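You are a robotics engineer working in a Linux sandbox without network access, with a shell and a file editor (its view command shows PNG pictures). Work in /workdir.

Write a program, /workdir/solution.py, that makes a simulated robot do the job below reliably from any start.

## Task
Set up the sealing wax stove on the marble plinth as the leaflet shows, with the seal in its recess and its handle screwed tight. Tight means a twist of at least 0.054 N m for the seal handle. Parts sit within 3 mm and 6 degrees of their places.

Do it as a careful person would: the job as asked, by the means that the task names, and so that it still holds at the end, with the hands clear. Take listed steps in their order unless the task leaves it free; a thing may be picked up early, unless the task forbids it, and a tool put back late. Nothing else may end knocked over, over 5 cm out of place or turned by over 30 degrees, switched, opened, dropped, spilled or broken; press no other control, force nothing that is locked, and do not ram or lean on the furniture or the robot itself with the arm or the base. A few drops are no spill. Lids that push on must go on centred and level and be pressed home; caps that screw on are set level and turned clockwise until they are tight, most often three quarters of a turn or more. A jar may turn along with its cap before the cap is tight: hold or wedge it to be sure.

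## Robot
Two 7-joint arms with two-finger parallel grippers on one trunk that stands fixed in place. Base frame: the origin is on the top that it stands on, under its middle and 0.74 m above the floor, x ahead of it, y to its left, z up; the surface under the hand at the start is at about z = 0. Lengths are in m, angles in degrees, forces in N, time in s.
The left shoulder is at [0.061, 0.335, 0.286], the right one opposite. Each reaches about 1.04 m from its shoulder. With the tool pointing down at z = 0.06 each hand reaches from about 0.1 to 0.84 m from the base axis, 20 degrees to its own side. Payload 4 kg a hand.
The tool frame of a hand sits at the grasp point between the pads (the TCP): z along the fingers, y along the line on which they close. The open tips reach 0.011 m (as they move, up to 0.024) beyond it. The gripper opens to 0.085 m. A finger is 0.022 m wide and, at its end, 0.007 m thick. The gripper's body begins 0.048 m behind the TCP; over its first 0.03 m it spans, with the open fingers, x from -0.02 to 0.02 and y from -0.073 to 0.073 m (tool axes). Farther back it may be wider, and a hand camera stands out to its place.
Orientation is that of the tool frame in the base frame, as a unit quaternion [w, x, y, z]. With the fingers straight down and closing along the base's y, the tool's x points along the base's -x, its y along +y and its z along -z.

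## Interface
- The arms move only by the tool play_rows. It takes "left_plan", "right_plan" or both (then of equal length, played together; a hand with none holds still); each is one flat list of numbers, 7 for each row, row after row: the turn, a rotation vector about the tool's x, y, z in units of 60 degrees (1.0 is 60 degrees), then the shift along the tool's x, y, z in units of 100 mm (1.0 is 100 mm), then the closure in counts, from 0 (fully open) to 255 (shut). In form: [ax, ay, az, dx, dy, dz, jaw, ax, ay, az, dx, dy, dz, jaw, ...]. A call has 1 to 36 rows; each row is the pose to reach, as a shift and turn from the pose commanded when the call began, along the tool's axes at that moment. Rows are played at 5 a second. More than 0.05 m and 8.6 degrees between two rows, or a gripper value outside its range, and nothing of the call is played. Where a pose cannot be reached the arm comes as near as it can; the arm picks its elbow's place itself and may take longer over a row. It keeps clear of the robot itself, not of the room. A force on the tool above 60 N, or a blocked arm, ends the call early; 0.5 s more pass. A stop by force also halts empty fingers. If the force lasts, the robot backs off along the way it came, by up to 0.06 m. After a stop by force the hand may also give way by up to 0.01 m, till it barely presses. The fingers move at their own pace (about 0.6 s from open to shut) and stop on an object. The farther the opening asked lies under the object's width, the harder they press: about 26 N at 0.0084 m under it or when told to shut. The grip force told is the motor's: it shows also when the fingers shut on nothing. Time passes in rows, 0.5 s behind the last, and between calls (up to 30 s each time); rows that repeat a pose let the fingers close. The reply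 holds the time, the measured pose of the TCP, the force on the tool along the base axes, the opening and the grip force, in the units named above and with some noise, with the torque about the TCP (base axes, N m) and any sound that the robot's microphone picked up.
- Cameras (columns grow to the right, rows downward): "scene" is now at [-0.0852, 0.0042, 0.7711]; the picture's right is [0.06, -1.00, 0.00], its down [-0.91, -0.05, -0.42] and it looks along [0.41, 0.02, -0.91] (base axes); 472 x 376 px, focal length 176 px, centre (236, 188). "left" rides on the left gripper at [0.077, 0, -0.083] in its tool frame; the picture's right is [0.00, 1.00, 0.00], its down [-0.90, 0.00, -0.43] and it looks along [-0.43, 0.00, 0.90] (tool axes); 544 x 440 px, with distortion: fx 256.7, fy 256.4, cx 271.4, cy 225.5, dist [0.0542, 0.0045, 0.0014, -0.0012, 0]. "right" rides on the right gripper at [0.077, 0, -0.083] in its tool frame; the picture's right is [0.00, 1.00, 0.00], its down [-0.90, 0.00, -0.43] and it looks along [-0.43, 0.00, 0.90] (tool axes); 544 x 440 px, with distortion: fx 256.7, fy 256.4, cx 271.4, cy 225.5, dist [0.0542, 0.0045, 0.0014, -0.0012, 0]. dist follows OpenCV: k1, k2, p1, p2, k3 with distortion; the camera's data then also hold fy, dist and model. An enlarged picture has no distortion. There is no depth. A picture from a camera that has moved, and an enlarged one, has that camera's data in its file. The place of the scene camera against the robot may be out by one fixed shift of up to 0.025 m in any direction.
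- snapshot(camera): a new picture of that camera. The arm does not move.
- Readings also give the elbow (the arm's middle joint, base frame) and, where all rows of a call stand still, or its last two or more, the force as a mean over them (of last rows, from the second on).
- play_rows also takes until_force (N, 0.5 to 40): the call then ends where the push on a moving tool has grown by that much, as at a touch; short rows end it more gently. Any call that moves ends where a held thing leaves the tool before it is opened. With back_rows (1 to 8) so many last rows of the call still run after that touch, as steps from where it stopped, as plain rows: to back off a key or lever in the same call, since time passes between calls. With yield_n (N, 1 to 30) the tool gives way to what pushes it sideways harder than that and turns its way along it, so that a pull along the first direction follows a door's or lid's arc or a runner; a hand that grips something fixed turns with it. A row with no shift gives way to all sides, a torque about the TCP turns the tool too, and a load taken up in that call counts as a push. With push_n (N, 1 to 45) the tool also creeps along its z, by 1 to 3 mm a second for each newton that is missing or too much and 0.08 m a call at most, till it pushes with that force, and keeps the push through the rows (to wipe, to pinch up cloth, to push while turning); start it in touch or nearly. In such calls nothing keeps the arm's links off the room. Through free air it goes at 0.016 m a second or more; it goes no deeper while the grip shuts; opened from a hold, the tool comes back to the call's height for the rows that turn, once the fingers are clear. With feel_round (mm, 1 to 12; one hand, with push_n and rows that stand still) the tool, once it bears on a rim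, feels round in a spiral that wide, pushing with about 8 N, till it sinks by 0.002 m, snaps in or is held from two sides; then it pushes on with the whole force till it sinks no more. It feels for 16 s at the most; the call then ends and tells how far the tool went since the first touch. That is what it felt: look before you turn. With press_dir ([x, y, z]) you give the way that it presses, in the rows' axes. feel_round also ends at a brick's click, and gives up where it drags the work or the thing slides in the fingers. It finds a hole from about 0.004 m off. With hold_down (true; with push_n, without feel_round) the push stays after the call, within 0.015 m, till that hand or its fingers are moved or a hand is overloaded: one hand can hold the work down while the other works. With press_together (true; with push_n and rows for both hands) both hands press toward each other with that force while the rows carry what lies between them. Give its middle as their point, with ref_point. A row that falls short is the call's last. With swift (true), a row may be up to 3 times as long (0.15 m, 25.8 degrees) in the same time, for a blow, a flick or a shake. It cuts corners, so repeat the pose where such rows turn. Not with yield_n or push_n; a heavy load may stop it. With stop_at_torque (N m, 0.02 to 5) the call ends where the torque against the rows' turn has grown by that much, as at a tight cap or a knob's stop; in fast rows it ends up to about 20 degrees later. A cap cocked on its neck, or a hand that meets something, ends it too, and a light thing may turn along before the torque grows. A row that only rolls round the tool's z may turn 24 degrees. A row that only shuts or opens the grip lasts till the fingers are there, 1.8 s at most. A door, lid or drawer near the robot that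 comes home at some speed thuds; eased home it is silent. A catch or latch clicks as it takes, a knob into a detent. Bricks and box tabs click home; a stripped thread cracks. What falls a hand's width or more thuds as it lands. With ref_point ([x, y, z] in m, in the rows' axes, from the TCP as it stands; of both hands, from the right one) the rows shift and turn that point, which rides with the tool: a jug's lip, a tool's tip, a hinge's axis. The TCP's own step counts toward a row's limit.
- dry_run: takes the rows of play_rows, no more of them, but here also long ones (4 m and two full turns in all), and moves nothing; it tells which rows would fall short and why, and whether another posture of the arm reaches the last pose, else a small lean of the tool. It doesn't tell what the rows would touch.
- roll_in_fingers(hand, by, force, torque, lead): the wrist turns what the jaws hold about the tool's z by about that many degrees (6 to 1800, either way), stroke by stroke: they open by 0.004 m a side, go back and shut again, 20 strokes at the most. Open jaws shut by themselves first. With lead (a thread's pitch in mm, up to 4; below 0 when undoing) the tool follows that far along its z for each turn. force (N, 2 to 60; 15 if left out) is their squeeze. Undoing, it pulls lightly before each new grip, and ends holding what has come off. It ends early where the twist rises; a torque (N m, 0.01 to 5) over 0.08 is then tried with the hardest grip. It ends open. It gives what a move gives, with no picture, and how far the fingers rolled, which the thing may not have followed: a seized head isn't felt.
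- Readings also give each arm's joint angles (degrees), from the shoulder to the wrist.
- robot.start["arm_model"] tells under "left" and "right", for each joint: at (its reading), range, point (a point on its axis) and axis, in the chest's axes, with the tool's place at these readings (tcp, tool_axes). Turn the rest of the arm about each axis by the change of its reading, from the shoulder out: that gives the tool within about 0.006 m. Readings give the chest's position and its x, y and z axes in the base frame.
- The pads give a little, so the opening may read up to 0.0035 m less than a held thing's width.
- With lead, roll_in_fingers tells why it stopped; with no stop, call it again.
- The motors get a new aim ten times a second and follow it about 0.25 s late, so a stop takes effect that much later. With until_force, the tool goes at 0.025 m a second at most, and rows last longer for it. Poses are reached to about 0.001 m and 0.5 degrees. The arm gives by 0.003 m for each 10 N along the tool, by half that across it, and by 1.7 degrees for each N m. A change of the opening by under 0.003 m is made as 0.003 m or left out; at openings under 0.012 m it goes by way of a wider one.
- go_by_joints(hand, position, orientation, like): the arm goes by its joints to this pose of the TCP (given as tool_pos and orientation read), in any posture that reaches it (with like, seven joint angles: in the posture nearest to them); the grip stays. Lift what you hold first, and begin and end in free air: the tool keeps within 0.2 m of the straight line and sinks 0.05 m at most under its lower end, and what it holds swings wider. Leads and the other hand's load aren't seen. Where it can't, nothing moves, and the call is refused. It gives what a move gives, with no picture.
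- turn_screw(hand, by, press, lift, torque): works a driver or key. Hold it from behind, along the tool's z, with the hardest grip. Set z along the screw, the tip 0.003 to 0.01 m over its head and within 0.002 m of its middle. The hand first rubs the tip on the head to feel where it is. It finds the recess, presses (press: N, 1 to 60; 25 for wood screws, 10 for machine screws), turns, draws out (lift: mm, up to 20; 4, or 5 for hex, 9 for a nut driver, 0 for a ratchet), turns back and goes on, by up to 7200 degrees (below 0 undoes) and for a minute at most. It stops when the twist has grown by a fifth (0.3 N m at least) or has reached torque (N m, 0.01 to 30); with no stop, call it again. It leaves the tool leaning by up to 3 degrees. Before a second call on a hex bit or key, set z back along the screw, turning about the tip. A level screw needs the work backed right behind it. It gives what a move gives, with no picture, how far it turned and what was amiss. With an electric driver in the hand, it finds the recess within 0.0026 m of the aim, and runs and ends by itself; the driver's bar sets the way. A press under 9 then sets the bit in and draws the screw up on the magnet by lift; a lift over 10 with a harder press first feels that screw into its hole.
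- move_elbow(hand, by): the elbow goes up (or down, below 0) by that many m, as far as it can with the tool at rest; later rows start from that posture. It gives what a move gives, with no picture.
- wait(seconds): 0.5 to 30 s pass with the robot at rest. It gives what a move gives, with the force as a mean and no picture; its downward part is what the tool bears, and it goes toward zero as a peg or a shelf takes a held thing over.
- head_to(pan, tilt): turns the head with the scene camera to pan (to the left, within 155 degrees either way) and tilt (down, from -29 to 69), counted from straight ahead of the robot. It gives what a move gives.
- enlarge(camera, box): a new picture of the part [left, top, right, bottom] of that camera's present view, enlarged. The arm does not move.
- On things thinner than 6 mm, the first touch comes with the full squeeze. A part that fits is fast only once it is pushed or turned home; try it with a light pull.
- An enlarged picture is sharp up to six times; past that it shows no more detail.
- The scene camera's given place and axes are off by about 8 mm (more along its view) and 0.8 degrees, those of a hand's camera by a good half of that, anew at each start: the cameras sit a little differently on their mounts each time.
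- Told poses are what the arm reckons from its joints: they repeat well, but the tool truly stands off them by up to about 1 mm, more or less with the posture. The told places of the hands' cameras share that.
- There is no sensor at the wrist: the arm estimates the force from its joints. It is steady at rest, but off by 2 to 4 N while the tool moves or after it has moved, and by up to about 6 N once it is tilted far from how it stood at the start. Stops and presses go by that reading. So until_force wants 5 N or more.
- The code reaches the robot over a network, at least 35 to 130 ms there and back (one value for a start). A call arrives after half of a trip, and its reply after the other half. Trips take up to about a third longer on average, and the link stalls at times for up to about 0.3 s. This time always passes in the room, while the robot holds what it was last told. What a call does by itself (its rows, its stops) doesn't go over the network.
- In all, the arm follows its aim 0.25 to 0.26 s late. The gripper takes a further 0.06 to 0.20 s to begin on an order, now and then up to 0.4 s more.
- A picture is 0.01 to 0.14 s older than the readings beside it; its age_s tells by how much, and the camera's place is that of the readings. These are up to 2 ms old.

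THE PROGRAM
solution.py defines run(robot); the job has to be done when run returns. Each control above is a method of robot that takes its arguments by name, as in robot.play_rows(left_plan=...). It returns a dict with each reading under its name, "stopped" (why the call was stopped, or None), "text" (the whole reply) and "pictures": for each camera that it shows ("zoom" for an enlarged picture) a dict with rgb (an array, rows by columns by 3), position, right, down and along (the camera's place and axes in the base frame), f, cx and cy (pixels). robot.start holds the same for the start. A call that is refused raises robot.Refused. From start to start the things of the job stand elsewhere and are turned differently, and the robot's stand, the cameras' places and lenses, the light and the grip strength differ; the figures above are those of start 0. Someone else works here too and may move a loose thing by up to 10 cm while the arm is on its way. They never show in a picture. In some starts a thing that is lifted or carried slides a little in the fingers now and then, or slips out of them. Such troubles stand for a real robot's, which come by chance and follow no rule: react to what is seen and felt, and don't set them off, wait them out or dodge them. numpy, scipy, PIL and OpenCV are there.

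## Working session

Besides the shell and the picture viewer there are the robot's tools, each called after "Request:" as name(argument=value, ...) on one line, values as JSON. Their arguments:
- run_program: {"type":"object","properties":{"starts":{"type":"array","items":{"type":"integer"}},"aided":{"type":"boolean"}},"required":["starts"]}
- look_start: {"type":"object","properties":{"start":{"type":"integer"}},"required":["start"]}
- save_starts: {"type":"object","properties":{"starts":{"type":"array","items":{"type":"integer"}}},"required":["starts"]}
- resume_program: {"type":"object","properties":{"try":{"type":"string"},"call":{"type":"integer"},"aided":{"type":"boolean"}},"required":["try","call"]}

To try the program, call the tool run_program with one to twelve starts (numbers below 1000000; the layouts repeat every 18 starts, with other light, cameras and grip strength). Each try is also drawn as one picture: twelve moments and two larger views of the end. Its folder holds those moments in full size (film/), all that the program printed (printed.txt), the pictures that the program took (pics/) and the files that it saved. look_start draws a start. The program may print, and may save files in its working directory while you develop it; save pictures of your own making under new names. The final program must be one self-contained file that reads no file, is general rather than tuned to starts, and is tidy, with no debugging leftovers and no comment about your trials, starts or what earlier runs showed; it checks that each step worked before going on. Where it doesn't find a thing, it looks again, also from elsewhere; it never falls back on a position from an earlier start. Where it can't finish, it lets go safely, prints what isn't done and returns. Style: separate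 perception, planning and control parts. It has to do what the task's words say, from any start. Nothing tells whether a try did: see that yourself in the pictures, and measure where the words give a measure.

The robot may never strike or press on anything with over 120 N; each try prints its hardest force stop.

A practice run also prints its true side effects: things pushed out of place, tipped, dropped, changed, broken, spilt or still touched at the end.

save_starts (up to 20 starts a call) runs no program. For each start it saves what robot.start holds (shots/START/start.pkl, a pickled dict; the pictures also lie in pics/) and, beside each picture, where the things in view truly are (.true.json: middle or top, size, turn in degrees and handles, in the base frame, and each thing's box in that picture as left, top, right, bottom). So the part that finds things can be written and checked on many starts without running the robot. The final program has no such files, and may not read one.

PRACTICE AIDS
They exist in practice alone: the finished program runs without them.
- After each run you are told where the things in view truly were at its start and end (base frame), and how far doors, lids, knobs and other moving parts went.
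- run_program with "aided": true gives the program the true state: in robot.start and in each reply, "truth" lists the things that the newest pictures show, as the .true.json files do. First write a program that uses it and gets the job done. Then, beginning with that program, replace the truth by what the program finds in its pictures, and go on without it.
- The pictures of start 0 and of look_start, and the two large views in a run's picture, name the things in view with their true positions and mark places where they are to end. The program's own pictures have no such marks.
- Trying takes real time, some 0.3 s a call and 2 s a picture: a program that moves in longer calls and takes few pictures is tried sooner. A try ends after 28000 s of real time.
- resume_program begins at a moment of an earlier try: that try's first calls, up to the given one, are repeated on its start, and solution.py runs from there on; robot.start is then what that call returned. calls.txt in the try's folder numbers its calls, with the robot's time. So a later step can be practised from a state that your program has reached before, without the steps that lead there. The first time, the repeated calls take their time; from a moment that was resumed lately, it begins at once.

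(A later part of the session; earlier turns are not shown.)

```bash
cd /workdir && cat src/30_planning.py
```

```text
# ======================================================================================
# Planning: what the arms reach, how to hold a part, where to put it, and the way there
# ======================================================================================

SHOULDERS = {"left": np.array([0.061, 0.335, 0.286]), "right": np.array([0.061, -0.335, 0.286])}
TABLE_HALVES = {"left": np.array([0.20, 0.16, 0.0]), "right": np.array([0.20, -0.21, 0.0])}
UPPER_ARM, FOREARM, WRIST_TO_TOOL = 0.421, 0.3144, 0.3095
FINGER_PLAY = 9  # mm that the jaws open wider than a part
STAND_OFF = at(0, 0, -70)  # where the hand waits before a grasp and after it
ROW_SHIFT, ROW_TURN = 0.04, 8.0
SWIVELS = (0, -25, 25, -50, 50)  # of the elbow from its highest place, about the line from shoulder to wrist
LINK_RADIUS, LONGEST_HOP = 0.048, 75

MAST = Shape("mast", [Round(DARK, [(0, 45), (800, 45)]), Block(DARK, (300, 200, 800), at(-130, 0, 400))])
TRUNK = Shape("trunk", MAST.solids + [Round(WHITE, [(0, 50), (340, 50)], shift(shoulder * [1, 1, 0]))
                                      for shoulder in SHOULDERS.values()])

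# The pads close on point, where the part is width wide; their tips reach one of bites beyond it
# and one of offsets to the side (all mm).
Hold = namedtuple("Hold", "point width bites offsets cost", defaults=[(0,), 0])
# The part sinks by depth into its seat and is pressed on by up to press (both mm), with the tool
# leaning by lean at most. Between two grasps it can be set down on the board at any of tilts.
Handling = namedtuple("Handling", "holds depth press lean tilts")
HANDLING = {
    TEA_LIGHT: Handling([Hold((0, 0, 8), 38, (6, 1, -1), (0, 5, -5))], 5, 3, 15, (0, 15, 90)),
    PILLAR: Handling([Hold((0, 0, 45), 12, (10, 4), (0, 6, -6))], 9, 3, 62, (0, 90)),
    PLATE: Handling([Hold((0, 0, 4), 58, (7, 2))], 9, 3, 15, (0,)),
    SPOON: Handling([Hold((x, 0, 8.7), 12, (6, 3.5), cost=cost) for x, cost in ((-58, 0), (-68, 0.4), (-78, 1))],
                    9, 0, 25, (0,)),
    HEAD: Handling([Hold((0, 0, 7), 24, (5, 2, -1), (0, 4, -4))], 6, 3, 15, (0, 15, 30, 90, 125)),
    HANDLE: Handling([Hold((0, 0, 57), 29, (10, 6), (0, 5, -5)), Hold((0, 0, 7), 19, (6, 4), (0, 5, -5), 2)],
                     4, 3, 3, (0, 84)),
}

Posture = namedtuple("Posture", "joints cost")
Stance = namedtuple("Stance", "points axes tool")  # where the joints and the tool are
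Grip = namedtuple("Grip", "pose width")  # the tool's pose in the part's frame, and the part's width in mm
Transfer = namedtuple("Transfer", "side grip goal")


def lean_of(tools):
    return angle_between(tools[..., :3, 2], -Z)


def raised(pose, height):
    return shift(height * Z) @ pose


def angle_about(axis, a, b):
    return np.degrees(np.arctan2((np.cross(a, b) * axis).sum(-1), (a * b).sum(-1)))


def posture(side, tools, swivel):
    """Rough joint angles for these tool poses, and a cost that grows towards the arm's limits, to infinity."""
    pointing, shoulder = tools[..., :3, 2], SHOULDERS[side]
    to_wrist = tools[..., :3, 3] - WRIST_TO_TOOL * pointing - shoulder
    stretch, along = length(to_wrist)[..., None], unit(to_wrist)
    hinge = unit(np.cross(Z, along))
    outward = np.cos(np.radians(swivel)) * np.cross(along, hinge) + np.sin(np.radians(swivel)) * hinge
    cosine = np.clip((UPPER_ARM ** 2 - FOREARM ** 2 + stretch ** 2) / (2 * stretch * UPPER_ARM), -1, 1)
    upper = cosine * along + np.sqrt(1 - cosine ** 2) * outward
    fore = unit(to_wrist - UPPER_ARM * upper)
    elbow_axis, wrist_axis = np.cross(outward, along), unit(np.cross(fore, pointing))
    shoulder_axis = unit(np.cross(Z, upper))
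    shoulder_axis *= np.where((shoulder_axis * elbow_axis).sum(-1) < 0, -1, 1)[..., None]
    sense = np.sign(shoulder[1])
    joints = [sense * angle_about(Z, shoulder_axis, Y), angle_about(shoulder_axis, Z, upper),
              sense * angle_about(upper, shoulder_axis, elbow_axis), angle_between(upper, fore),
              sense * angle_about(fore, elbow_axis, wrist_axis), angle_between(fore, pointing),
              sense * angle_about(pointing, wrist_axis, -tools[..., :3, 1])]
    elbow = shoulder + UPPER_ARM * upper
    from_mast = MAST.distance(np.array([elbow - 0.12 * upper, elbow, elbow + 0.15 * fore, elbow + 0.3 * fore])).min(0)
    cost = (lean_of(tools) / 40) ** 2 + (swivel / 60) ** 2
    for value, easy, limit in ((abs(joints[0]), 110, 168), (joints[1], 10, -15), (abs(joints[2]), 45, 120),
                               (joints[3], 135, 143), (joints[3], 84, 36), (abs(joints[4]), 60, 160),
                               (joints[5], 90, 112), (joints[5], 35, 12), (abs(joints[6]), 105, 168),
                               (from_mast, 0.12, 0.07)):
        share = np.maximum((value - easy) / (limit - easy), 0)
        cost += np.where(share > 1, np.inf, 2 * share ** 2)
    return Posture(np.stack(joints, -1), cost)


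def easiest(side, tools, *nearby):
    """The posture for each tool pose whose swivel does best for it and the nearby poses together."""
    postures = [[posture(side, poses, swivel) for poses in (tools, *nearby)] for swivel in SWIVELS]
    joints = np.array([row[0].joints for row in postures])
    costs = np.array([[each.cost for each in row] for row in postures]).mean(1)
    return Posture(np.take_along_axis(joints, costs.argmin(0)[None, ..., None], 0)[0], costs.min(0))


def journey(before, after):
    """A rough cost of moving an arm between two sets of joint angles."""
    return abs(after - before).max(-1) / 200


class Chain:
    """An arm's joints, as the robot describes them."""

    def __init__(self, model, chest):
        self.angles, self.limits = np.array(model["at"]), np.array(model["range"])
        self.points, self.axes = np.add(model["point"], chest), unit(np.array(model["axis"]))
        self.tool = shift(np.add(model["tcp"], chest)) @ turn(rotation_vector(np.transpose(model["tool_axes"])))

    def stance(self, joints):
        pose, points, axes = np.eye(4), [], []
        for point, axis, change in zip(self.points, self.axes, joints - self.angles):
            points.append(carry(pose, point))
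            axes.append(pose[:3, :3] @ axis)
            pose = pose @ turn_about(point, axis, change)
        return Stance(np.array(points), np.array(axes), pose @ self.tool)

    def solve(self, target, joints):
        """The joint angles near these that bring the tool to the target; None if there are none."""
        for _ in range(12):
            points, axes, tool = self.stance(joints)
            error = np.r_[(target - tool)[:3, 3], 0.3 * np.radians(rotation_vector(target @ inverse(tool)))]
            if length(error) < 0.02 * MM:
                return joints if (abs(joints - self.limits.mean(1)) < np.ptp(self.limits, axis=1) / 2).all() else None
            slopes = np.c_[np.cross(axes, tool[:3, 3] - points), 0.3 * axes]
            joints = joints + np.degrees(slopes @ np.linalg.solve(slopes.T @ slopes + 1e-4 * np.eye(6), error))
        return None

    def spine(self, joints):
        """Points along the middle of the upper arm and the forearm."""
        shoulder, elbow, wrist = self.stance(joints).points[[1, 3, 5]]
        return np.vstack([np.linspace(shoulder, elbow, 9)[3:], np.linspace(elbow, wrist, 7)[1:]])

    def links(self, joints):
        """The upper arm and the forearm, as things in another arm's way."""
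        corners = self.stance(joints).points[[1, 3, 5]]
        for start, end in zip(corners, corners[1:]):
            radius, reach = LINK_RADIUS / MM, length(end - start) / MM
            link = Shape("link", [Round(WHITE, [(-radius, radius), (reach + radius, radius)])])
            yield Thing(link, shift(start) @ turn(*aligning(Z, end - start)))


def hand_points(tool, gap_mm):
    """Points on the hand, and the margin that each wants: the farther from the tips, the more."""
    skin = hand(gap_mm).skin
    return carry(tool, skin), 0.06 * (skin[:, 2].max() - skin[:, 2])


def obstacles(scene, *left_out):
    fixed = [scene.board, scene.leaflet] if scene.board else []
    return [Thing(TRUNK, np.eye(4))] + fixed + scene.others(*left_out)


def clearance(things, points, margins=0.0):
    """How far the points stay from the table and the things, beyond their margins."""
    margins = np.broadcast_to(margins, len(points))
    least = (points[:, 2] - margins).min()
    for thing in things:
        near = length(points - thing.middle) - thing.shape.radius - margins < least
        if near.any():
            least = min(least, (thing.distance(points[near]) - margins[near]).min())
    return least


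def crowding(things, tool, width):
    """The cost of coming to this pose and closing the hand there: infinite where it would run into something."""
    least = np.inf
    for pose, gap_mm in ((tool, width + FINGER_PLAY), (tool, width), (tool @ STAND_OFF, width + FINGER_PLAY)):
        least = min(least, clearance(things, *hand_points(pose, gap_mm)))
        if least < -1.5 * MM:
            return np.inf
    return 2 * np.exp((0.5 - least / MM) / 1.5)


def grasps(thing):
    """The grips in which the thing can be taken from above, and their costs."""
    order, up = thing.shape.order, thing.pose[2, :3]
    first = unit(np.cross(up, Z)) if order == 0 and abs(up[2]) < 0.95 else Y
    frames = []
    for spin in range(0, 360, {0: 15, 1: 180, 4: 90}[order]):
        closing = carry(turn(Z, spin), first)
        if abs(closing @ up) < 0.5:
            down = unit(closing * (closing @ up) - up)
            frames.append(np.eye(4))
            frames[-1][:3, :3] = np.c_[np.cross(closing, down), closing, down]
    grips, costs = [], []
    for hold in HANDLING[thing.shape].holds:
        for lean, bite, offset in product(range(-60, 61, 10), hold.bites, hold.offsets):
            approach = turn(Y, lean) @ at(offset, 0, bite - tip_reach(hold.width * MM) / MM)
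            grips += [Grip(pose, hold.width) for pose in at(*hold.point) @ np.reshape(frames, (-1, 4, 4)) @ approach]
            costs += [hold.cost + 0.08 * (hold.bites[0] - bite) + 0.05 * abs(offset)] * len(frames)
    behind_fingers = [max(0, -carry(inverse(grip.pose), thing.shape.middle)[0]) for grip in grips]
    return grips, np.array(costs) + 40 * np.array(behind_fingers)


@dataclass
class Goals:
    """Poses to bring a part to, their costs, and how far the tool may lean there."""
    poses: np.ndarray
    costs: np.ndarray
    lean: float = 70.0


def seat_goals(shape, seat):
    poses = np.array([seat @ turn(Z, spin) for spin in range(0, 360, 360 // shape.order if shape.order else 15)])
    return Goals(poses, np.zeros(len(poses)), HANDLING[shape].lean)


def open_places(scene, thing, count=5):
    """Places on the board with room all round for the hand, near the thing and the plinth."""
    grid = product(span(-0.10, 0.06, 0.02), span(-0.36, 0.36, 0.02), [BOARD_TOP + 8 * MM])
    places = carry(scene.board.pose, np.array(list(grid)))
    others = scene.others(thing)
    room = np.min([other.distance(places) for other in others], 0) - thing.shape.radius
    tools = np.array([shift(place + 0.06 * Z) @ turn(X, 180) for place in places])
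    costs = np.minimum(*(easiest(side, tools).cost for side in SHOULDERS)) + np.exp((0.04 - room) / 0.012)
    for anchor in [thing] + [other for other in others if other.shape is PLINTH]:
        costs += 2 * length(places - anchor.middle)
    chosen = []
    for k in np.argsort(costs):
        if len(chosen) < count and room[k] > 0.012 and all(length(places[k] - place) > 0.07 for place, _ in chosen):
            chosen.append((places[k], costs[k]))
    return chosen


def regrasp_strain(pose):
    """How hard it is to come at a lying thing from between above and its top, so as to set it upright."""
    slanted = shift(pose[:3, 3]) @ turn(*aligning(Z, Z + pose[:3, 2]))
    tools = np.array([slanted @ turn(Z, heading(pose[:3, 2]) + yaw) @ turn(X, 180) for yaw in (0, 180)])
    return min(6, *(easiest(side, tools).cost.min() for side in SHOULDERS))


def staging_goals(scene, thing):
    """Poses on the open board in which the thing can wait for another grasp; the more upright the better."""
    axis, tilt = aligning(Z, thing.pose[:3, 2])
    poses, costs = [], []
    for (place, cost), new_tilt in product(open_places(scene, thing), HANDLING[thing.shape].tilts):
        if new_tilt < tilt + 14:
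            rest = Thing(thing.shape, turn(axis, new_tilt - tilt) @ thing.pose)
            rest.pose = shift([*-rest.middle[:2], BOARD_TOP - rest.bottom]) @ rest.pose
            for yaw in range(0, 360, 30):
                poses.append(shift(place * [1, 1, 0]) @ turn(Z, yaw) @ rest.pose)
                costs.append(cost + new_tilt / 8 + (regrasp_strain(poses[-1]) if new_tilt > 45 else 0))
    return Goals(np.reshape(poses, (-1, 4, 4)), np.array(costs))


@lru_cache(maxsize=None)
def hand_corners(gap_mm):
    skin = hand(gap_mm).skin
    return skin[ConvexHull(skin).vertices].astype(np.float32)


def transfers(scene, thing, goals, arms, held=None):
    """Ways to bring the thing to one of the goals, the best first.

    arms maps each side that may do it to its joint angles; held is the grip if it has the thing already.
    """
    things, known = obstacles(scene, thing), {}
    grips, grip_costs = ([held], 0) if held else grasps(thing)
    if not grips or not len(goals.poses):
        return

    def crowded(tool, width):
        key = (width, *np.round(tool[:3] * [50, 50, 50, 2000]).ravel())
        if key not in known:
            known[key] = crowding(things, tool, width)
        return known[key]

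    poses = np.array([grip.pose for grip in grips])
    picks, puts = thing.pose @ poses, goals.poses[:, None] @ poses
    possible = np.nonzero(lean_of(puts) <= goals.lean)
    lowest = (puts[possible][:, 2, :3].astype(np.float32) @ hand_corners(grips[0].width).T).min(1)
    possible = tuple(index[lowest + puts[possible][:, 2, 3] > BOARD_TOP] for index in possible)
    costs = np.full((len(arms), *puts.shape[:2]), np.inf)
    for k, (side, joints) in enumerate(arms.items()):
        pick, put = (easiest(side, tools, tools @ STAND_OFF) for tools in (picks, puts[possible]))
        costs[k][possible] = put.cost + journey(pick.joints[possible[1]], put.joints)
        costs[k] += goals.costs[:, None] + grip_costs
        if not held:
            costs[k] += pick.cost + 2 * journey(joints, pick.joints)
    pick_checked, put_checked = np.full(len(grips), bool(held)), np.zeros(puts.shape[:2], bool)
    while len(known) < 2000:
        arm, goal, grasp = np.unravel_index(costs.argmin(), costs.shape)
        width = grips[grasp].width
        if np.isinf(costs[arm, goal, grasp]):
            return
        if not pick_checked[grasp]:
            fits = thing.distance(hand_points(picks[grasp], width + FINGER_PLAY)[0]).min() > 2 * MM
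            costs[:, :, grasp] += crowded(picks[grasp], width) if fits else np.inf
            pick_checked[grasp] = True
        elif not put_checked[goal, grasp]:
            costs[:, goal, grasp] += crowded(puts[goal, grasp], width)
            put_checked[goal, grasp] = True
        else:
            yield Transfer(list(arms)[arm], grips[grasp], goals.poses[goal])
            alike = effort(puts[goal, grasp], puts) if held else effort(picks[grasp], picks)
            costs[arm] = np.where(alike < 0.05, np.inf, costs[arm])


def effort(a, b):
    """A rough cost of moving the tool between two poses."""
    cosine = ((a[..., :3, :3] * b[..., :3, :3]).sum((-1, -2)) - 1) / 2
    return np.arccos(np.clip(cosine, -1, 1)) / 6 + length(a[..., :3, 3] - b[..., :3, 3])


def apart(a, b):
    """The distance and the angle between two poses."""
    return length(a[:3, 3] - b[:3, 3]), length(rotation_vector(inverse(a) @ b))


def line(start, end, step=ROW_SHIFT):
    """The poses of a straight move, one for each row."""
    distance, angle = apart(start, end)
    turning = rotation_vector(inverse(start) @ end)
    count = max(1, int(np.ceil(max(distance / step, angle / ROW_TURN))))
    return [shift((end - start)[:3, 3] * share) @ start @ turn(turning, share)
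            for share in np.arange(1, count + 1) / count]


def stages(first, last, step):
    """Joint angles from first to last, in steps that move the hand about as much as step degrees at the shoulder."""
    return np.linspace(first, last, 2 + int(length((last - first) * [1, 1, 1, 1, 0.6, 0.6, 0.25]) / step))


def route(chain, here, start, ends, things, gap_mm, load, headroom):
    """The joint angles to go by, up, across and down, on a low way that keeps the arm and its load clear.

    here are the joint angles at the start pose, ends those to choose from, and load points in the tool's frame.
    """
    points, margins = (column[::3] for column in hand_points(np.eye(4), gap_mm))
    points, margins = np.vstack([points, load]), np.r_[margins, np.zeros(len(load))]

    def room(joints):
        return min(clearance(things, carry(chain.stance(joints).tool, points), margins),
                   clearance(things, chain.spine(joints), LINK_RADIUS))

    def above(joints, tool, height):
        return chain.solve(raised(tool, height - tool[2, 3]), joints) if height > tool[2, 3] + MM else joints

    for end in ends:
        target = chain.stance(end).tool
        low, high = sorted([start[2, 3], target[2, 3]])
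        for height in low + np.arange(headroom, 0.25, 0.025):
            first, last = above(here, start, height), above(end, target, height)
            if first is None or last is None:
                break
            across = stages(first, last, 2.5)
            wanted, gain = np.full(len(across), 20 * MM), (4 * np.arange(len(across)) - 1) * MM
            if height > high + 0.05:  # rising doesn't help, so less room must do near the two ends
                wanted = np.min([wanted, room(first) + gain, max(room(last), 4 * MM) + gain[::-1]], 0)
            if all(room(joints) > least for joints, least in zip(across, wanted)):
                hops = np.linspace(first, last, 2 + int(abs(last - first)[:6].max() / LONGEST_HOP))[1:]
                return [first] * (first is not here) + list(hops) + [end] * (last is not end)
    return None


def end_postures(chain, side, here, target, then):
    """Joint angles at the target, the best first, from which the poses in then are in reach as well."""
    options = [posture(side, np.array([target, *then]), swivel) for swivel in SWIVELS]
    for cost, joints in sorted(((cost.mean() + journey(here, joints[0]), joints[0]) for joints, cost in options),
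                               key=lambda option: option[0]):
        if np.isfinite(cost) and (joints := chain.solve(target, joints)) is not None:
            yield joints


def vantage(point, height, yaw=0.0, lean=0.0):
    """The tool pose that puts the camera so high, looking at point from the side given by yaw."""
    tool = turn(Z, yaw) @ turn(Y, lean) @ turn(X, 180)
    camera = tool @ CAMERA_MOUNT
    eye = point + camera[:3, 2] * (height - point[2]) / camera[2, 2]
    return shift(eye - camera[:3, 3]) @ tool


def vantages(sides, point, height, yaws, leans):
    """For each yaw that can be had, the arm and the tool pose that look at point most easily."""
    for yaw in yaws:
        side, tool = min(((side, vantage(point, height, yaw, lean)) for side, lean in product(sides, leans)),
                         key=lambda option: easiest(*option).cost)
        if np.isfinite(easiest(side, tool).cost):
            yield side, tool


def lookouts(sides, point):
    """Where to search the table from: over the point first, then over each quarter, from one side after another."""
    quarters = [*TABLE_HALVES.values(), np.array([0.20, 0.55, 0]), np.array([0.20, -0.58, 0])]
    aims = [point * [1, 1, 0]] + sorted(quarters, key=lambda aim: length(aim - point))
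    for yaw, aim in product((0, 90, -90, 180), aims):
        yield from vantages(sides, aim, 0.40, [yaw], (-12, 7))


def parking(side, joints):
    """Where an arm waits at its side of the table, turned so that it gets there soon."""
    place = shift([0.30, 0.58 * np.sign(SHOULDERS[side][1]), 0.22])
    tools = np.array([place @ turn(Z, yaw) @ turn(X, 180) for yaw in range(0, 360, 30)])
    postures = easiest(side, tools)
    return tools[(postures.cost + journey(joints, postures.joints)).argmin()]
```

```bash
cd /workdir && cat dev/u4.py dev/at.py dev/tr.sh dev/build.py dev/calls.py dev/sheet.py dev/replay.py; ls runs; python dev/build.py dev && wc -l solution.py
```

```text
from rec import *
for run in sys.argv[1:]:
    V,truth=wide(run); sc=Scene(); s=sc.find_board(V); b=sc.leaflet.shape.solids[0]
    out=[]
    for shape in (PLINTH,PLATE,TEA_LIGHT,SPOON,HANDLE,HEAD):
        t=truth.get(NAMES[shape])
        if shape is PLINTH:
            for h in [t for t in sc.things if t.shape is HOLDER]: sc.record(Thing(PILLAR,np.eye(4)),h.pose@at(0,0,2),[])
        t0=time.time(); R=sc.spot(shape,V,sc.things); k=[i for i,r in enumerate(R) if t and length(carry(r,shape.middle)-t['centre'])<0.025]
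        out.append(f"{shape.name[-5:]}:{k[0] if k else None}/{time.time()-t0:.0f}s")
        if k: sc.record(Thing(shape,R[k[0]]),R[k[0]],[])
    print(run,f"{s:.2f} leaflet err {(sc.leaflet.middle[1]-truth['wax stove leaflet']['centre'][1])/MM:.0f} extra {b.half[1]/MM-210:.0f}",*out)
"""state(run, call): the run's own program replayed up to that call; gives (module, builder). Cached states hold plain data."""
import replay,pickle,os,sys
from env import *
from rec import shots
SH={v.name:v for v in vars(S).values() if isinstance(v,Shape)}
def state(run,call):
    f=f'/tmp/state_{run}_{call}.pkl'
    if not os.path.exists(f):
        keep=sys.modules['sol']; m=replay.module(run); B=[]; init=m.Builder.__init__
        m.Builder.__init__=lambda s,r:(init(s,r),B.append(s))[0]
        replay.play(m,run,call); b=B[0]; sys.modules['sol']=keep
        T=b.scene.things+[t for t in [b.plinth,*b.steps] if t not in b.scene.things]
        pickle.dump(dict(board=b.scene.board.pose,leaflet=getattr(b.scene,'leaflet',None) and (b.scene.leaflet.shape.solids[0].half,b.scene.leaflet.shape.solids[0].frame),things=[(t.shape.name,t.pose,t in b.scene.things,t in b.seated) for t in T],
            arms={a.side:dict(q=a.joints,mount=a.camera.mount,blue=a.camera.blue,load=T.index(a.load) if a.load else None,grip=a.grip and tuple(a.grip)) for a in b.arms}),open(f,'wb'))
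    d=pickle.load(open(f,'rb')); sc=Scene(); sc.board=Thing(BOARD,d['board']); h,fr=d.get('leaflet') or (np.array([20,215,150])*MM,at(158,0,0)@turn(Y,27)@at(20,0,150)); sc.leaflet=Thing(Shape('leaflet',[Block(WHITE,h*2/MM,fr)]),shift(d['board'][:3,3]))
    T=[Thing(SH[n],p) for n,p,k,s in d['things']]; sc.things=[t for t,r in zip(T,d['things']) if r[2]]
    P=shots(run)
    class L:
        def __getitem__(s,k): p=P[k]; a=d['arms'][p['side']]; return View(p['pic'],Camera(a['mount'],a['blue']),p['tool'],p['gap'])
    return sc,T,d['arms'],L(),P
# dev/tr.sh RUN [from_time [to_time]]: compact trace
awk -v a=${2:-0} -v b=${3:-9999} '$1>=a && $1<=b' /workdir/runs/$1/trace.txt | grep -v "calibrate\|  *fetch([a-z ]*)$\|locate([a-z, ]*)$\|insert([a-z]*)$\|identify([a-z ]*)$" | sed -E 's/\.0([],])/\1/g; s/-0([],])/0\1/g; s/ +/ /g; s/ q\[.*//; s/ loose d/ L/; s/seal //g' | cut -c1-${W:-190}
import sys,glob
mode=sys.argv[1] if len(sys.argv)>1 else 'dev'
s=''.join(open(f).read() for f in sorted(glob.glob('/workdir/src/*.py')))
if mode!='final': s+=open('/workdir/dev/hooks.py').read().replace('__SHORT_ROLL__',str(mode=='short')).replace('__ONLY__',repr(sys.argv[2:]))
open('/workdir/solution.py','w').write(s); compile(s,'solution.py','exec'); print(mode,len(s.splitlines()),'lines')
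import pickle,numpy as np,sys
start,log=pickle.load(open(f'/workdir/runs/{sys.argv[1]}/log.pkl','rb')); a,b=int(sys.argv[2]),int(sys.argv[3]); st=dict(start); t=0
for i,(n,kw,r) in enumerate(log,1):
    if isinstance(r,str): print(i,n,'REFUSED',r); continue
    side=kw.get('hand') or kw.get('camera') or ('left' if 'left_plan' in kw else 'right'); q0=np.array(st[side+'_joint angles']); st.update(r); q=np.array(st[side+'_joint angles'])
    if a<=i<=b:
        extra=f"rows{len(kw[side+'_plan'])//7} "+('uf ' if 'until_force' in kw else '') if n=='play_rows' else ''
        print(f"{i} {n[:8]} {side[0]} dt{st['time_s']-t:.1f} {extra}dq{abs(q-q0).max():.0f}@{abs(q-q0).argmax()+1} p{(np.array(st[side+'_tool_pos'])*1000).round().astype(int).tolist()} g{st[side+'_finger_gap']*1000:.1f} F{st[side+'_ft_force']} gf{st[side+'_grip_force']}",(r['stopped'] or '')[:70],r.get('heard',''))
    t=st['time_s']
"""python dev/sheet.py RUN first last: the enlargements first..last (counted from 1)"""
import sys,glob,cv2
from show import *
fs=sorted(glob.glob(f'/workdir/runs/{sys.argv[1]}/pics/*_zoom.png'))
ks=[int(a) for a in sys.argv[2].split(',')] if ',' in sys.argv[2] else range(int(sys.argv[2]),min(int(sys.argv[3]),len(fs))+1)
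ims=[label(cv2.imread(fs[k-1]),str(k)) for k in ks]
grid(ims,'/workdir/dev/v.png',cols=4 if len(ims)>6 else 3,size=(400,325) if len(ims)>6 else (544,442))
"""python dev/replay.py RUN [src]: runs the program of that try (or the present sources) on its recorded replies"""
import sys,glob,pickle,cv2,types,numpy as np
class Done(BaseException): pass
class Replay:
    replay=1
    class Refused(Exception): pass
    def __init__(s,run,stop=None):
        s.start,s.log=pickle.load(open(f'/workdir/runs/{run}/log.pkl','rb')); s.k=0; s.p=0; s.stop=stop
        s.pics=sorted(glob.glob(f'/workdir/runs/{run}/pics/*_zoom.png'))
    def __getattr__(s,name):
        def call(**kw):
            if s.k>=len(s.log) or s.k==s.stop: raise Done('end')
            n,k,r=s.log[s.k]; s.k+=1
            if n!=name: raise Done(f'call {s.k}: recorded {n}, asked {name}')
            if isinstance(r,str): raise s.Refused(r)
            r=dict(r)
            if n=='enlarge':
                r['pictures']={'zoom':dict(r['pictures']['zoom'],rgb=cv2.imread(s.pics[s.p])[...,::-1].copy())}; s.p+=1
            return r
        return call
def module(run=None,only=[]):
    m=types.ModuleType('sol'); sys.modules['sol']=m
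    if run: exec(compile(open(f'/workdir/runs/{run}/solution.py').read(),'solution.py','exec'),m.__dict__)
    else:
        for f in sorted(glob.glob('/workdir/src/*.py'))+['/workdir/dev/hooks.py']: exec(compile(open(f).read().replace('__SHORT_ROLL__','False').replace('__ONLY__',repr(only)),f,'exec'),m.__dict__)
    return m
def play(m,run,stop=None):
    try: m.run(Replay(run,stop))
    except Done as e: print('replay ended:',e)
if __name__=='__main__':
    m=module(None if len(sys.argv)>2 else sys.argv[1]); play(m,sys.argv[1]); print('\n'.join(m._TRACE))
002_start0
003_start0
004_start11
005_start11
006_start12
006_start13
006_start15
006_start16
006_start17
006_start2
007_start4
008_start1
008_start4
008_start9
010_start22
010_start40
010_start58
011_start58
012_start0
012_start1
012_start10
012_start11
012_start12
012_start13
012_start14
012_start2
012_start3
012_start5
012_start6
012_start7
013_start0
013_start1
014_start0
014_start11
014_start12
014_start14
015_start23
015_start24
015_start31
015_start33
016_start12
016_start14
016_start33
dev 1867 lines
1867 solution.py
```

View /workdir/start0/pics/000_scene.png

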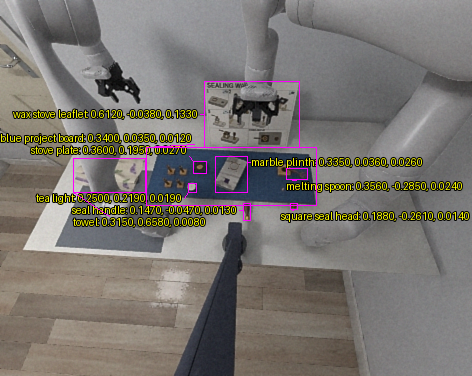

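Request:
run_program(starts=[33,14,0,5,7,13], aided=false)

```text
start 33: the program ran to its end; ended at 410 s after 239 calls; force stops 0; side effects: seal handle is still touched; picture: runs/017_start33/film.png
truly, at the start (base frame, m): marble plinth middle [0.275, -0.066, 0.026], turned 162.0 degrees; tea light middle [0.429, -0.022, 0.019], turned -85.0 degrees; brass pillar middle [0.26, 0.235, 0.046], turned -90.0 degrees; brass pillar middle [0.26, 0.175, 0.046], turned -90.0 degrees; brass pillar middle [0.33, 0.235, 0.046], turned -90.0 degrees; brass pillar middle [0.33, 0.175, 0.046], turned -90.0 degrees; stove plate middle [0.36, 0.095, 0.027], turned -90.0 degrees; melting spoon middle [0.47, -0.371, 0.015], turned 149.0 degrees; square seal head middle [0.162, -0.298, 0.011], turned -176.0 degrees; seal handle middle [0.155, -0.349, 0.013], turned 131.0 degrees; blue project board middle [0.34, -0.065, 0.012], turned -90.0 degrees; wax stove leaflet middle [0.605, -0.06, 0.133], turned -92.0 degrees
truly, at the end (base frame, m): marble plinth middle [0.275, -0.066, 0.026], turned 162.0 degrees; tea light middle [0.308, -0.077, 0.043], turned -110.0 degrees; brass pillar middle [0.322, -0.104, 0.059], turned 164.0 degrees; brass pillar middle [0.334, -0.064, 0.059], turned -64.0 degrees; brass pillar middle [0.295, -0.051, 0.059], turned -93.0 degrees; brass pillar middle [0.282, -0.091, 0.059], turned -93.0 degrees; stove plate middle [0.308, -0.077, 0.087], turned -109.0 degrees; melting spoon middle [0.34, -0.088, 0.094], turned 162.0 degrees; square seal head middle [0.225, -0.049, 0.043], turned -18.0 degrees; seal handle middle [0.303, -0.573, 0.185], turned 67.0 degrees; towel middle [0.315, 0.558, 0.008], its own corners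 [[0.434, 0.708, 0.003], [0.252, 0.722, 0.001], [0.238, 0.407, 0.001], [0.368, 0.401, 0.001]], 44% lying open
seal head: it has slipped out of the fingers
seal handle: there is no room to set it down
seal handle: there is no room to set it down
seal handle: there is no room to set it down
seal handle: there is no room to set it down
seal handle: there is no room to set it down
seal handle: there is no room to set it down
seal handle: there is no room to set it down
seal handle: there is no room to set it down
seal handle: there is no room to set it down
seal handle: there is no room to set it down
seal handle: there is no room to set it down
seal handle: there is no room to set it down
seal handle: there is no room to set it down
seal handle: there is no room to set it down
Stopped: the seal handle won't go into its seat
Not done: a seal handle isn't in its place; the seal's handle isn't tight.

start 14: the program ran to its end; ended at 465 s after 259 calls; force stops 0; side effects: none; picture: runs/017_start14/film.png
truly, at the start (base frame, m): marble plinth middle [0.298, 0.004, 0.026], turned 91.0 degrees; tea light middle [0.213, 0.257, 0.019], turned -114.0 degrees; brass pillar middle [0.26, 0.335, 0.046], turned -90.0 degrees; brass pillar middle [0.26, 0.275, 0.046], turned -90.0 degrees; brass pillar middle [0.33, 0.335, 0.046], turned -90.0 degrees; brass pillar middle [0.33, 0.275, 0.046], turned -90.0 degrees; stove plate middle [0.36, 0.195, 0.027], turned -90.0 degrees; melting spoon middle [0.483, -0.219, 0.015], turned 167.0 degrees; square seal head middle [0.214, -0.275, 0.025], turned 131.0 degrees; seal handle middle [0.173, -0.23, 0.018], turned -121.0 degrees; blue project board middle [0.34, 0.035, 0.012], turned -90.0 degrees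; wax stove leaflet middle [0.595, 0.047, 0.133], turned -91.0 degrees; towel middle [0.315, 0.658, 0.008], its own corners [[0.434, 0.808, 0.003], [0.252, 0.822, 0.001], [0.238, 0.507, 0.001], [0.367, 0.502, 0.001]], 44% lying open
truly, at the end (base frame, m): marble plinth middle [0.298, 0.004, 0.026], turned 91.0 degrees; tea light middle [0.299, -0.031, 0.043], turned -119.0 degrees; brass pillar middle [0.32, -0.01, 0.059], turned -81.0 degrees; brass pillar middle [0.278, -0.011, 0.059], turned -89.0 degrees; stove plate middle [0.299, -0.031, 0.087], turned -90.0 degrees; melting spoon middle [0.483, -0.218, 0.015], turned 167.0 degrees; square seal head middle [0.214, -0.275, 0.025], turned 131.0 degrees; seal handle middle [0.173, -0.23, 0.018], turned -121.0 degrees; towel middle [0.315, 0.658, 0.008], its own corners [[0.434, 0.808, 0.003], [0.252, 0.822, 0.001], [0.238, 0.507, 0.001], [0.367, 0.502, 0.001]], 44% lying open
spoon: no hand can get at it
spoon: no hand can get at it
spoon: no hand can get at it
spoon: no hand can get at it
spoon: no hand can get at it
spoon: no hand can get at it
spoon: no hand can get at it
spoon: no hand can get at it
spoon: no hand can get at it
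spoon: no hand can get at it
spoon: no hand can get at it
spoon: no hand can get at it
spoon: no hand can get at it
spoon: no hand can get at it
Stopped: the spoon won't go into its seat
Not done: a spoon isn't in its place; a seal head isn't in its place; a seal handle isn't in its place; the seal's handle isn't tight.

start 0: the program ran to its end; ended at 1101 s after 584 calls; force stops 0; side effects: none; picture: runs/017_start0/film.png
truly, at the start (base frame, m): marble plinth middle [0.335, 0.036, 0.026], turned 160.0 degrees; tea light middle [0.25, 0.219, 0.019], turned 139.0 degrees; brass pillar middle [0.26, 0.275, 0.046], turned -90.0 degrees; brass pillar middle [0.33, 0.275, 0.046], turned -90.0 degrees; stove plate middle [0.36, 0.195, 0.027], turned -90.0 degrees; melting spoon middle [0.356, -0.285, 0.024], turned -109.0 degrees; square seal head middle [0.188, -0.261, 0.014], turned 88.0 degrees; seal handle middle [0.147, -0.047, 0.013], turned -99.0 degrees; blue project board middle [0.34, 0.035, 0.012], turned -90.0 degrees; wax stove leaflet middle [0.612, -0.038, 0.133], turned -89.0 degrees; towel middle [0.315, 0.658, 0.008], its own corners [[0.434, 0.808, 0.003], [0.252, 0.822, 0.001], [0.238, 0.507, 0.001], [0.368, 0.501, 0.001]], 44% lying open
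truly, at the end (base frame, m): marble plinth middle [0.335, 0.036, 0.026], turned 160.0 degrees; tea light middle [0.368, 0.024, 0.043], turned 154.0 degrees; brass pillar middle [0.38, -0.004, 0.059], turned -171.0 degrees; brass pillar middle [0.395, 0.036, 0.059], turned -140.0 degrees; brass pillar middle [0.355, 0.05, 0.059], turned -81.0 degrees; brass pillar middle [0.341, 0.011, 0.059], turned -96.0 degrees; stove plate middle [0.369, 0.024, 0.087], turned -110.0 degrees; melting spoon middle [0.401, 0.012, 0.094], turned 160.0 degrees; square seal head middle [0.286, 0.054, 0.043], turned 71.0 degrees; seal handle middle [0.286, 0.054, 0.085], turned 6.0 degrees; towel middle [0.315, 0.658, 0.008], its own corners [[0.434, 0.808, 0.003], [0.252, 0.822, 0.001], [0.238, 0.507, 0.001], [0.368, 0.501, 0.001]], 44% lying open
tea light: it is no longer where it was
tea light: the fingers didn't get hold of it
tea light: it is no longer where it was
tea light: the right hand fell short of its aim (None)
tea light: the right hand fell short of its aim (None)
The stove is set up and the seal's handle is tight.

start 5: the program ran to its end; ended at 170 s after 111 calls; force stops 0; side effects: none; picture: runs/017_start5/film.png
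truly, at the start (base frame, m): marble plinth middle [0.341, -0.147, 0.026], turned -179.0 degrees; tea light middle [0.31, -0.038, 0.019], turned -23.0 degrees; brass pillar middle [0.26, 0.235, 0.046], turned -90.0 degrees; brass pillar middle [0.26, 0.175, 0.046], turned -90.0 degrees; brass pillar middle [0.33, 0.235, 0.046], turned -90.0 degrees; brass pillar middle [0.33, 0.175, 0.046], turned -90.0 degrees; stove plate middle [0.36, 0.095, 0.027], turned -90.0 degrees; melting spoon middle [0.417, -0.323, 0.024], turned -43.0 degrees; square seal head middle [0.171, -0.287, 0.014], turned 138.0 degrees; seal handle middle [0.131, -0.166, 0.013], turned -116.0 degrees; wax stove leaflet middle [0.6, -0.046, 0.133], turned -88.0 degrees; blue project board middle [0.34, -0.065, 0.012], turned -90.0 degrees; towel middle [0.315, 0.558, 0.008], its own corners [[0.434, 0.708, 0.003], [0.252, 0.722, 0.001], [0.238, 0.407, 0.001], [0.367, 0.402, 0.001]], 44% lying open
truly, at the end (base frame, m): marble plinth middle [0.341, -0.147, 0.026], turned -179.0 degrees; tea light middle [0.377, -0.147, 0.043], turned -43.0 degrees; brass pillar middle [0.26, 0.235, 0.046], turned -90.0 degrees; brass pillar middle [0.055, 0.024, 0.006], turned 6.0 degrees; brass pillar middle [0.33, 0.235, 0.046], turned -90.0 degrees; brass pillar middle [0.33, 0.175, 0.046], turned -90.0 degrees; stove plate middle [0.365, 0.095, 0.027], turned -84.0 degrees; melting spoon middle [0.417, -0.323, 0.024], turned -43.0 degrees; square seal head middle [0.171, -0.287, 0.014], turned 138.0 degrees; seal handle middle [0.131, -0.166, 0.013], turned -116.0 degrees; towel middle [0.315, 0.558, 0.008], its own corners [[0.434, 0.708, 0.003], [0.252, 0.722, 0.001], [0.238, 0.407, 0.001], [0.367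, 0.402, 0.001]], 44% lying open
pillar: it has slipped out of the fingers
pillar: no hand can get at it
pillar: no hand can get at it
pillar: no hand can get at it
pillar: no hand can get at it
pillar: no hand can get at it
pillar: no hand can get at it
pillar: no hand can get at it
pillar: no hand can get at it
pillar: no hand can get at it
pillar: no hand can get at it
pillar: no hand can get at it
pillar: no hand can get at it
pillar: no hand can get at it
Stopped: the pillar won't go into its seat
Not done: a pillar isn't in its place; a plate isn't in its place; a spoon isn't in its place; a seal head isn't in its place; a seal handle isn't in its place; the seal's handle isn't tight.

start 7: the program ran to its end; ended at 545 s after 262 calls; force stops 0; side effects: none; picture: runs/017_start7/film.png
truly, at the start (base frame, m): marble plinth middle [0.3, -0.144, 0.026], turned -114.0 degrees; tea light middle [0.215, 0.086, 0.019], turned -174.0 degrees; brass pillar middle [0.257, 0.227, 0.046], turned -90.0 degrees; brass pillar middle [0.257, 0.167, 0.046], turned -90.0 degrees; brass pillar middle [0.327, 0.228, 0.046], turned -90.0 degrees; brass pillar middle [0.327, 0.168, 0.046], turned -90.0 degrees; stove plate middle [0.358, 0.088, 0.027], turned -90.0 degrees; melting spoon middle [0.399, -0.342, 0.027], turned -94.0 degrees; square seal head middle [0.189, -0.29, 0.02], turned 124.0 degrees; seal handle middle [0.251, -0.378, 0.024], turned 33.0 degrees; wax stove leaflet middle [0.604, -0.093, 0.133], turned -92.0 degrees; blue project board middle [0.339, -0.072, 0.012], turned -90.0 degrees
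truly, at the end (base frame, m): marble plinth middle [0.3, -0.144, 0.026], turned -114.0 degrees; tea light middle [0.315, -0.111, 0.043], turned 135.0 degrees; brass pillar middle [0.342, -0.101, 0.059], turned -99.0 degrees; brass pillar middle [0.304, -0.084, 0.059], turned -84.0 degrees; brass pillar middle [0.287, -0.123, 0.059], turned -129.0 degrees; brass pillar middle [0.325, -0.139, 0.059], turned -144.0 degrees; stove plate middle [0.315, -0.111, 0.087], turned -114.0 degrees; melting spoon middle [0.329, -0.079, 0.094], turned -114.0 degrees; square seal head middle [0.279, -0.191, 0.043], turned 156.0 degrees; seal handle middle [0.279, -0.191, 0.085], turned -34.0 degrees; towel middle [0.315, 0.558, 0.008], its own corners [[0.434, 0.708, 0.003], [0.252, 0.722, 0.001], [0.238, 0.407, 0.001], [0.368, 0.401, 0.001]], 44% lying open
The stove is set up and the seal's handle is tight.

start 13: the program ran to its end; ended at 551 s after 265 calls; force stops 0; side effects: none; picture: runs/017_start13/film.png
truly, at the start (base frame, m): marble plinth middle [0.383, -0.13, 0.026], turned -170.0 degrees; tea light middle [0.424, 0.012, 0.019], turned 34.0 degrees; brass pillar middle [0.33, 0.285, 0.046], turned -90.0 degrees; brass pillar middle [0.33, 0.225, 0.046], turned -90.0 degrees; stove plate middle [0.36, 0.145, 0.027], turned -90.0 degrees; melting spoon middle [0.398, -0.325, 0.024], turned -76.0 degrees; square seal head middle [0.174, -0.054, 0.012], turned 26.0 degrees; seal handle middle [0.163, -0.145, 0.013], turned -161.0 degrees; wax stove leaflet middle [0.609, 0.049, 0.133], turned -92.0 degrees; blue project board middle [0.34, -0.015, 0.012], turned -90.0 degrees; towel middle [0.315, 0.608, 0.008], its own corners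 [[0.434, 0.758, 0.003], [0.252, 0.772, 0.001], [0.238, 0.457, 0.001], [0.367, 0.452, 0.001]], 44% lying open
truly, at the end (base frame, m): marble plinth middle [0.383, -0.13, 0.026], turned -170.0 degrees; tea light middle [0.418, -0.123, 0.043], turned 8.0 degrees; brass pillar middle [0.442, -0.14, 0.059], turned -110.0 degrees; brass pillar middle [0.435, -0.099, 0.059], turned -110.0 degrees; brass pillar middle [0.393, -0.106, 0.059], turned -95.0 degrees; brass pillar middle [0.4, -0.148, 0.059], turned -95.0 degrees; stove plate middle [0.417, -0.124, 0.087], turned -170.0 degrees; melting spoon middle [0.451, -0.117, 0.094], turned -170.0 degrees; square seal head middle [0.332, -0.139, 0.043], turned -169.0 degrees; seal handle middle [0.332, -0.139, 0.085], turned -25.0 degrees; towel middle [0.315, 0.608, 0.008], its own corners [[0.434, 0.758, 0.003], [0.252, 0.772, 0.001], [0.238, 0.457, 0.001], [0.367, 0.452, 0.001]], 44% lying open
seal head: the fingers didn't get hold of it
The stove is set up and the seal's handle is tight.
```

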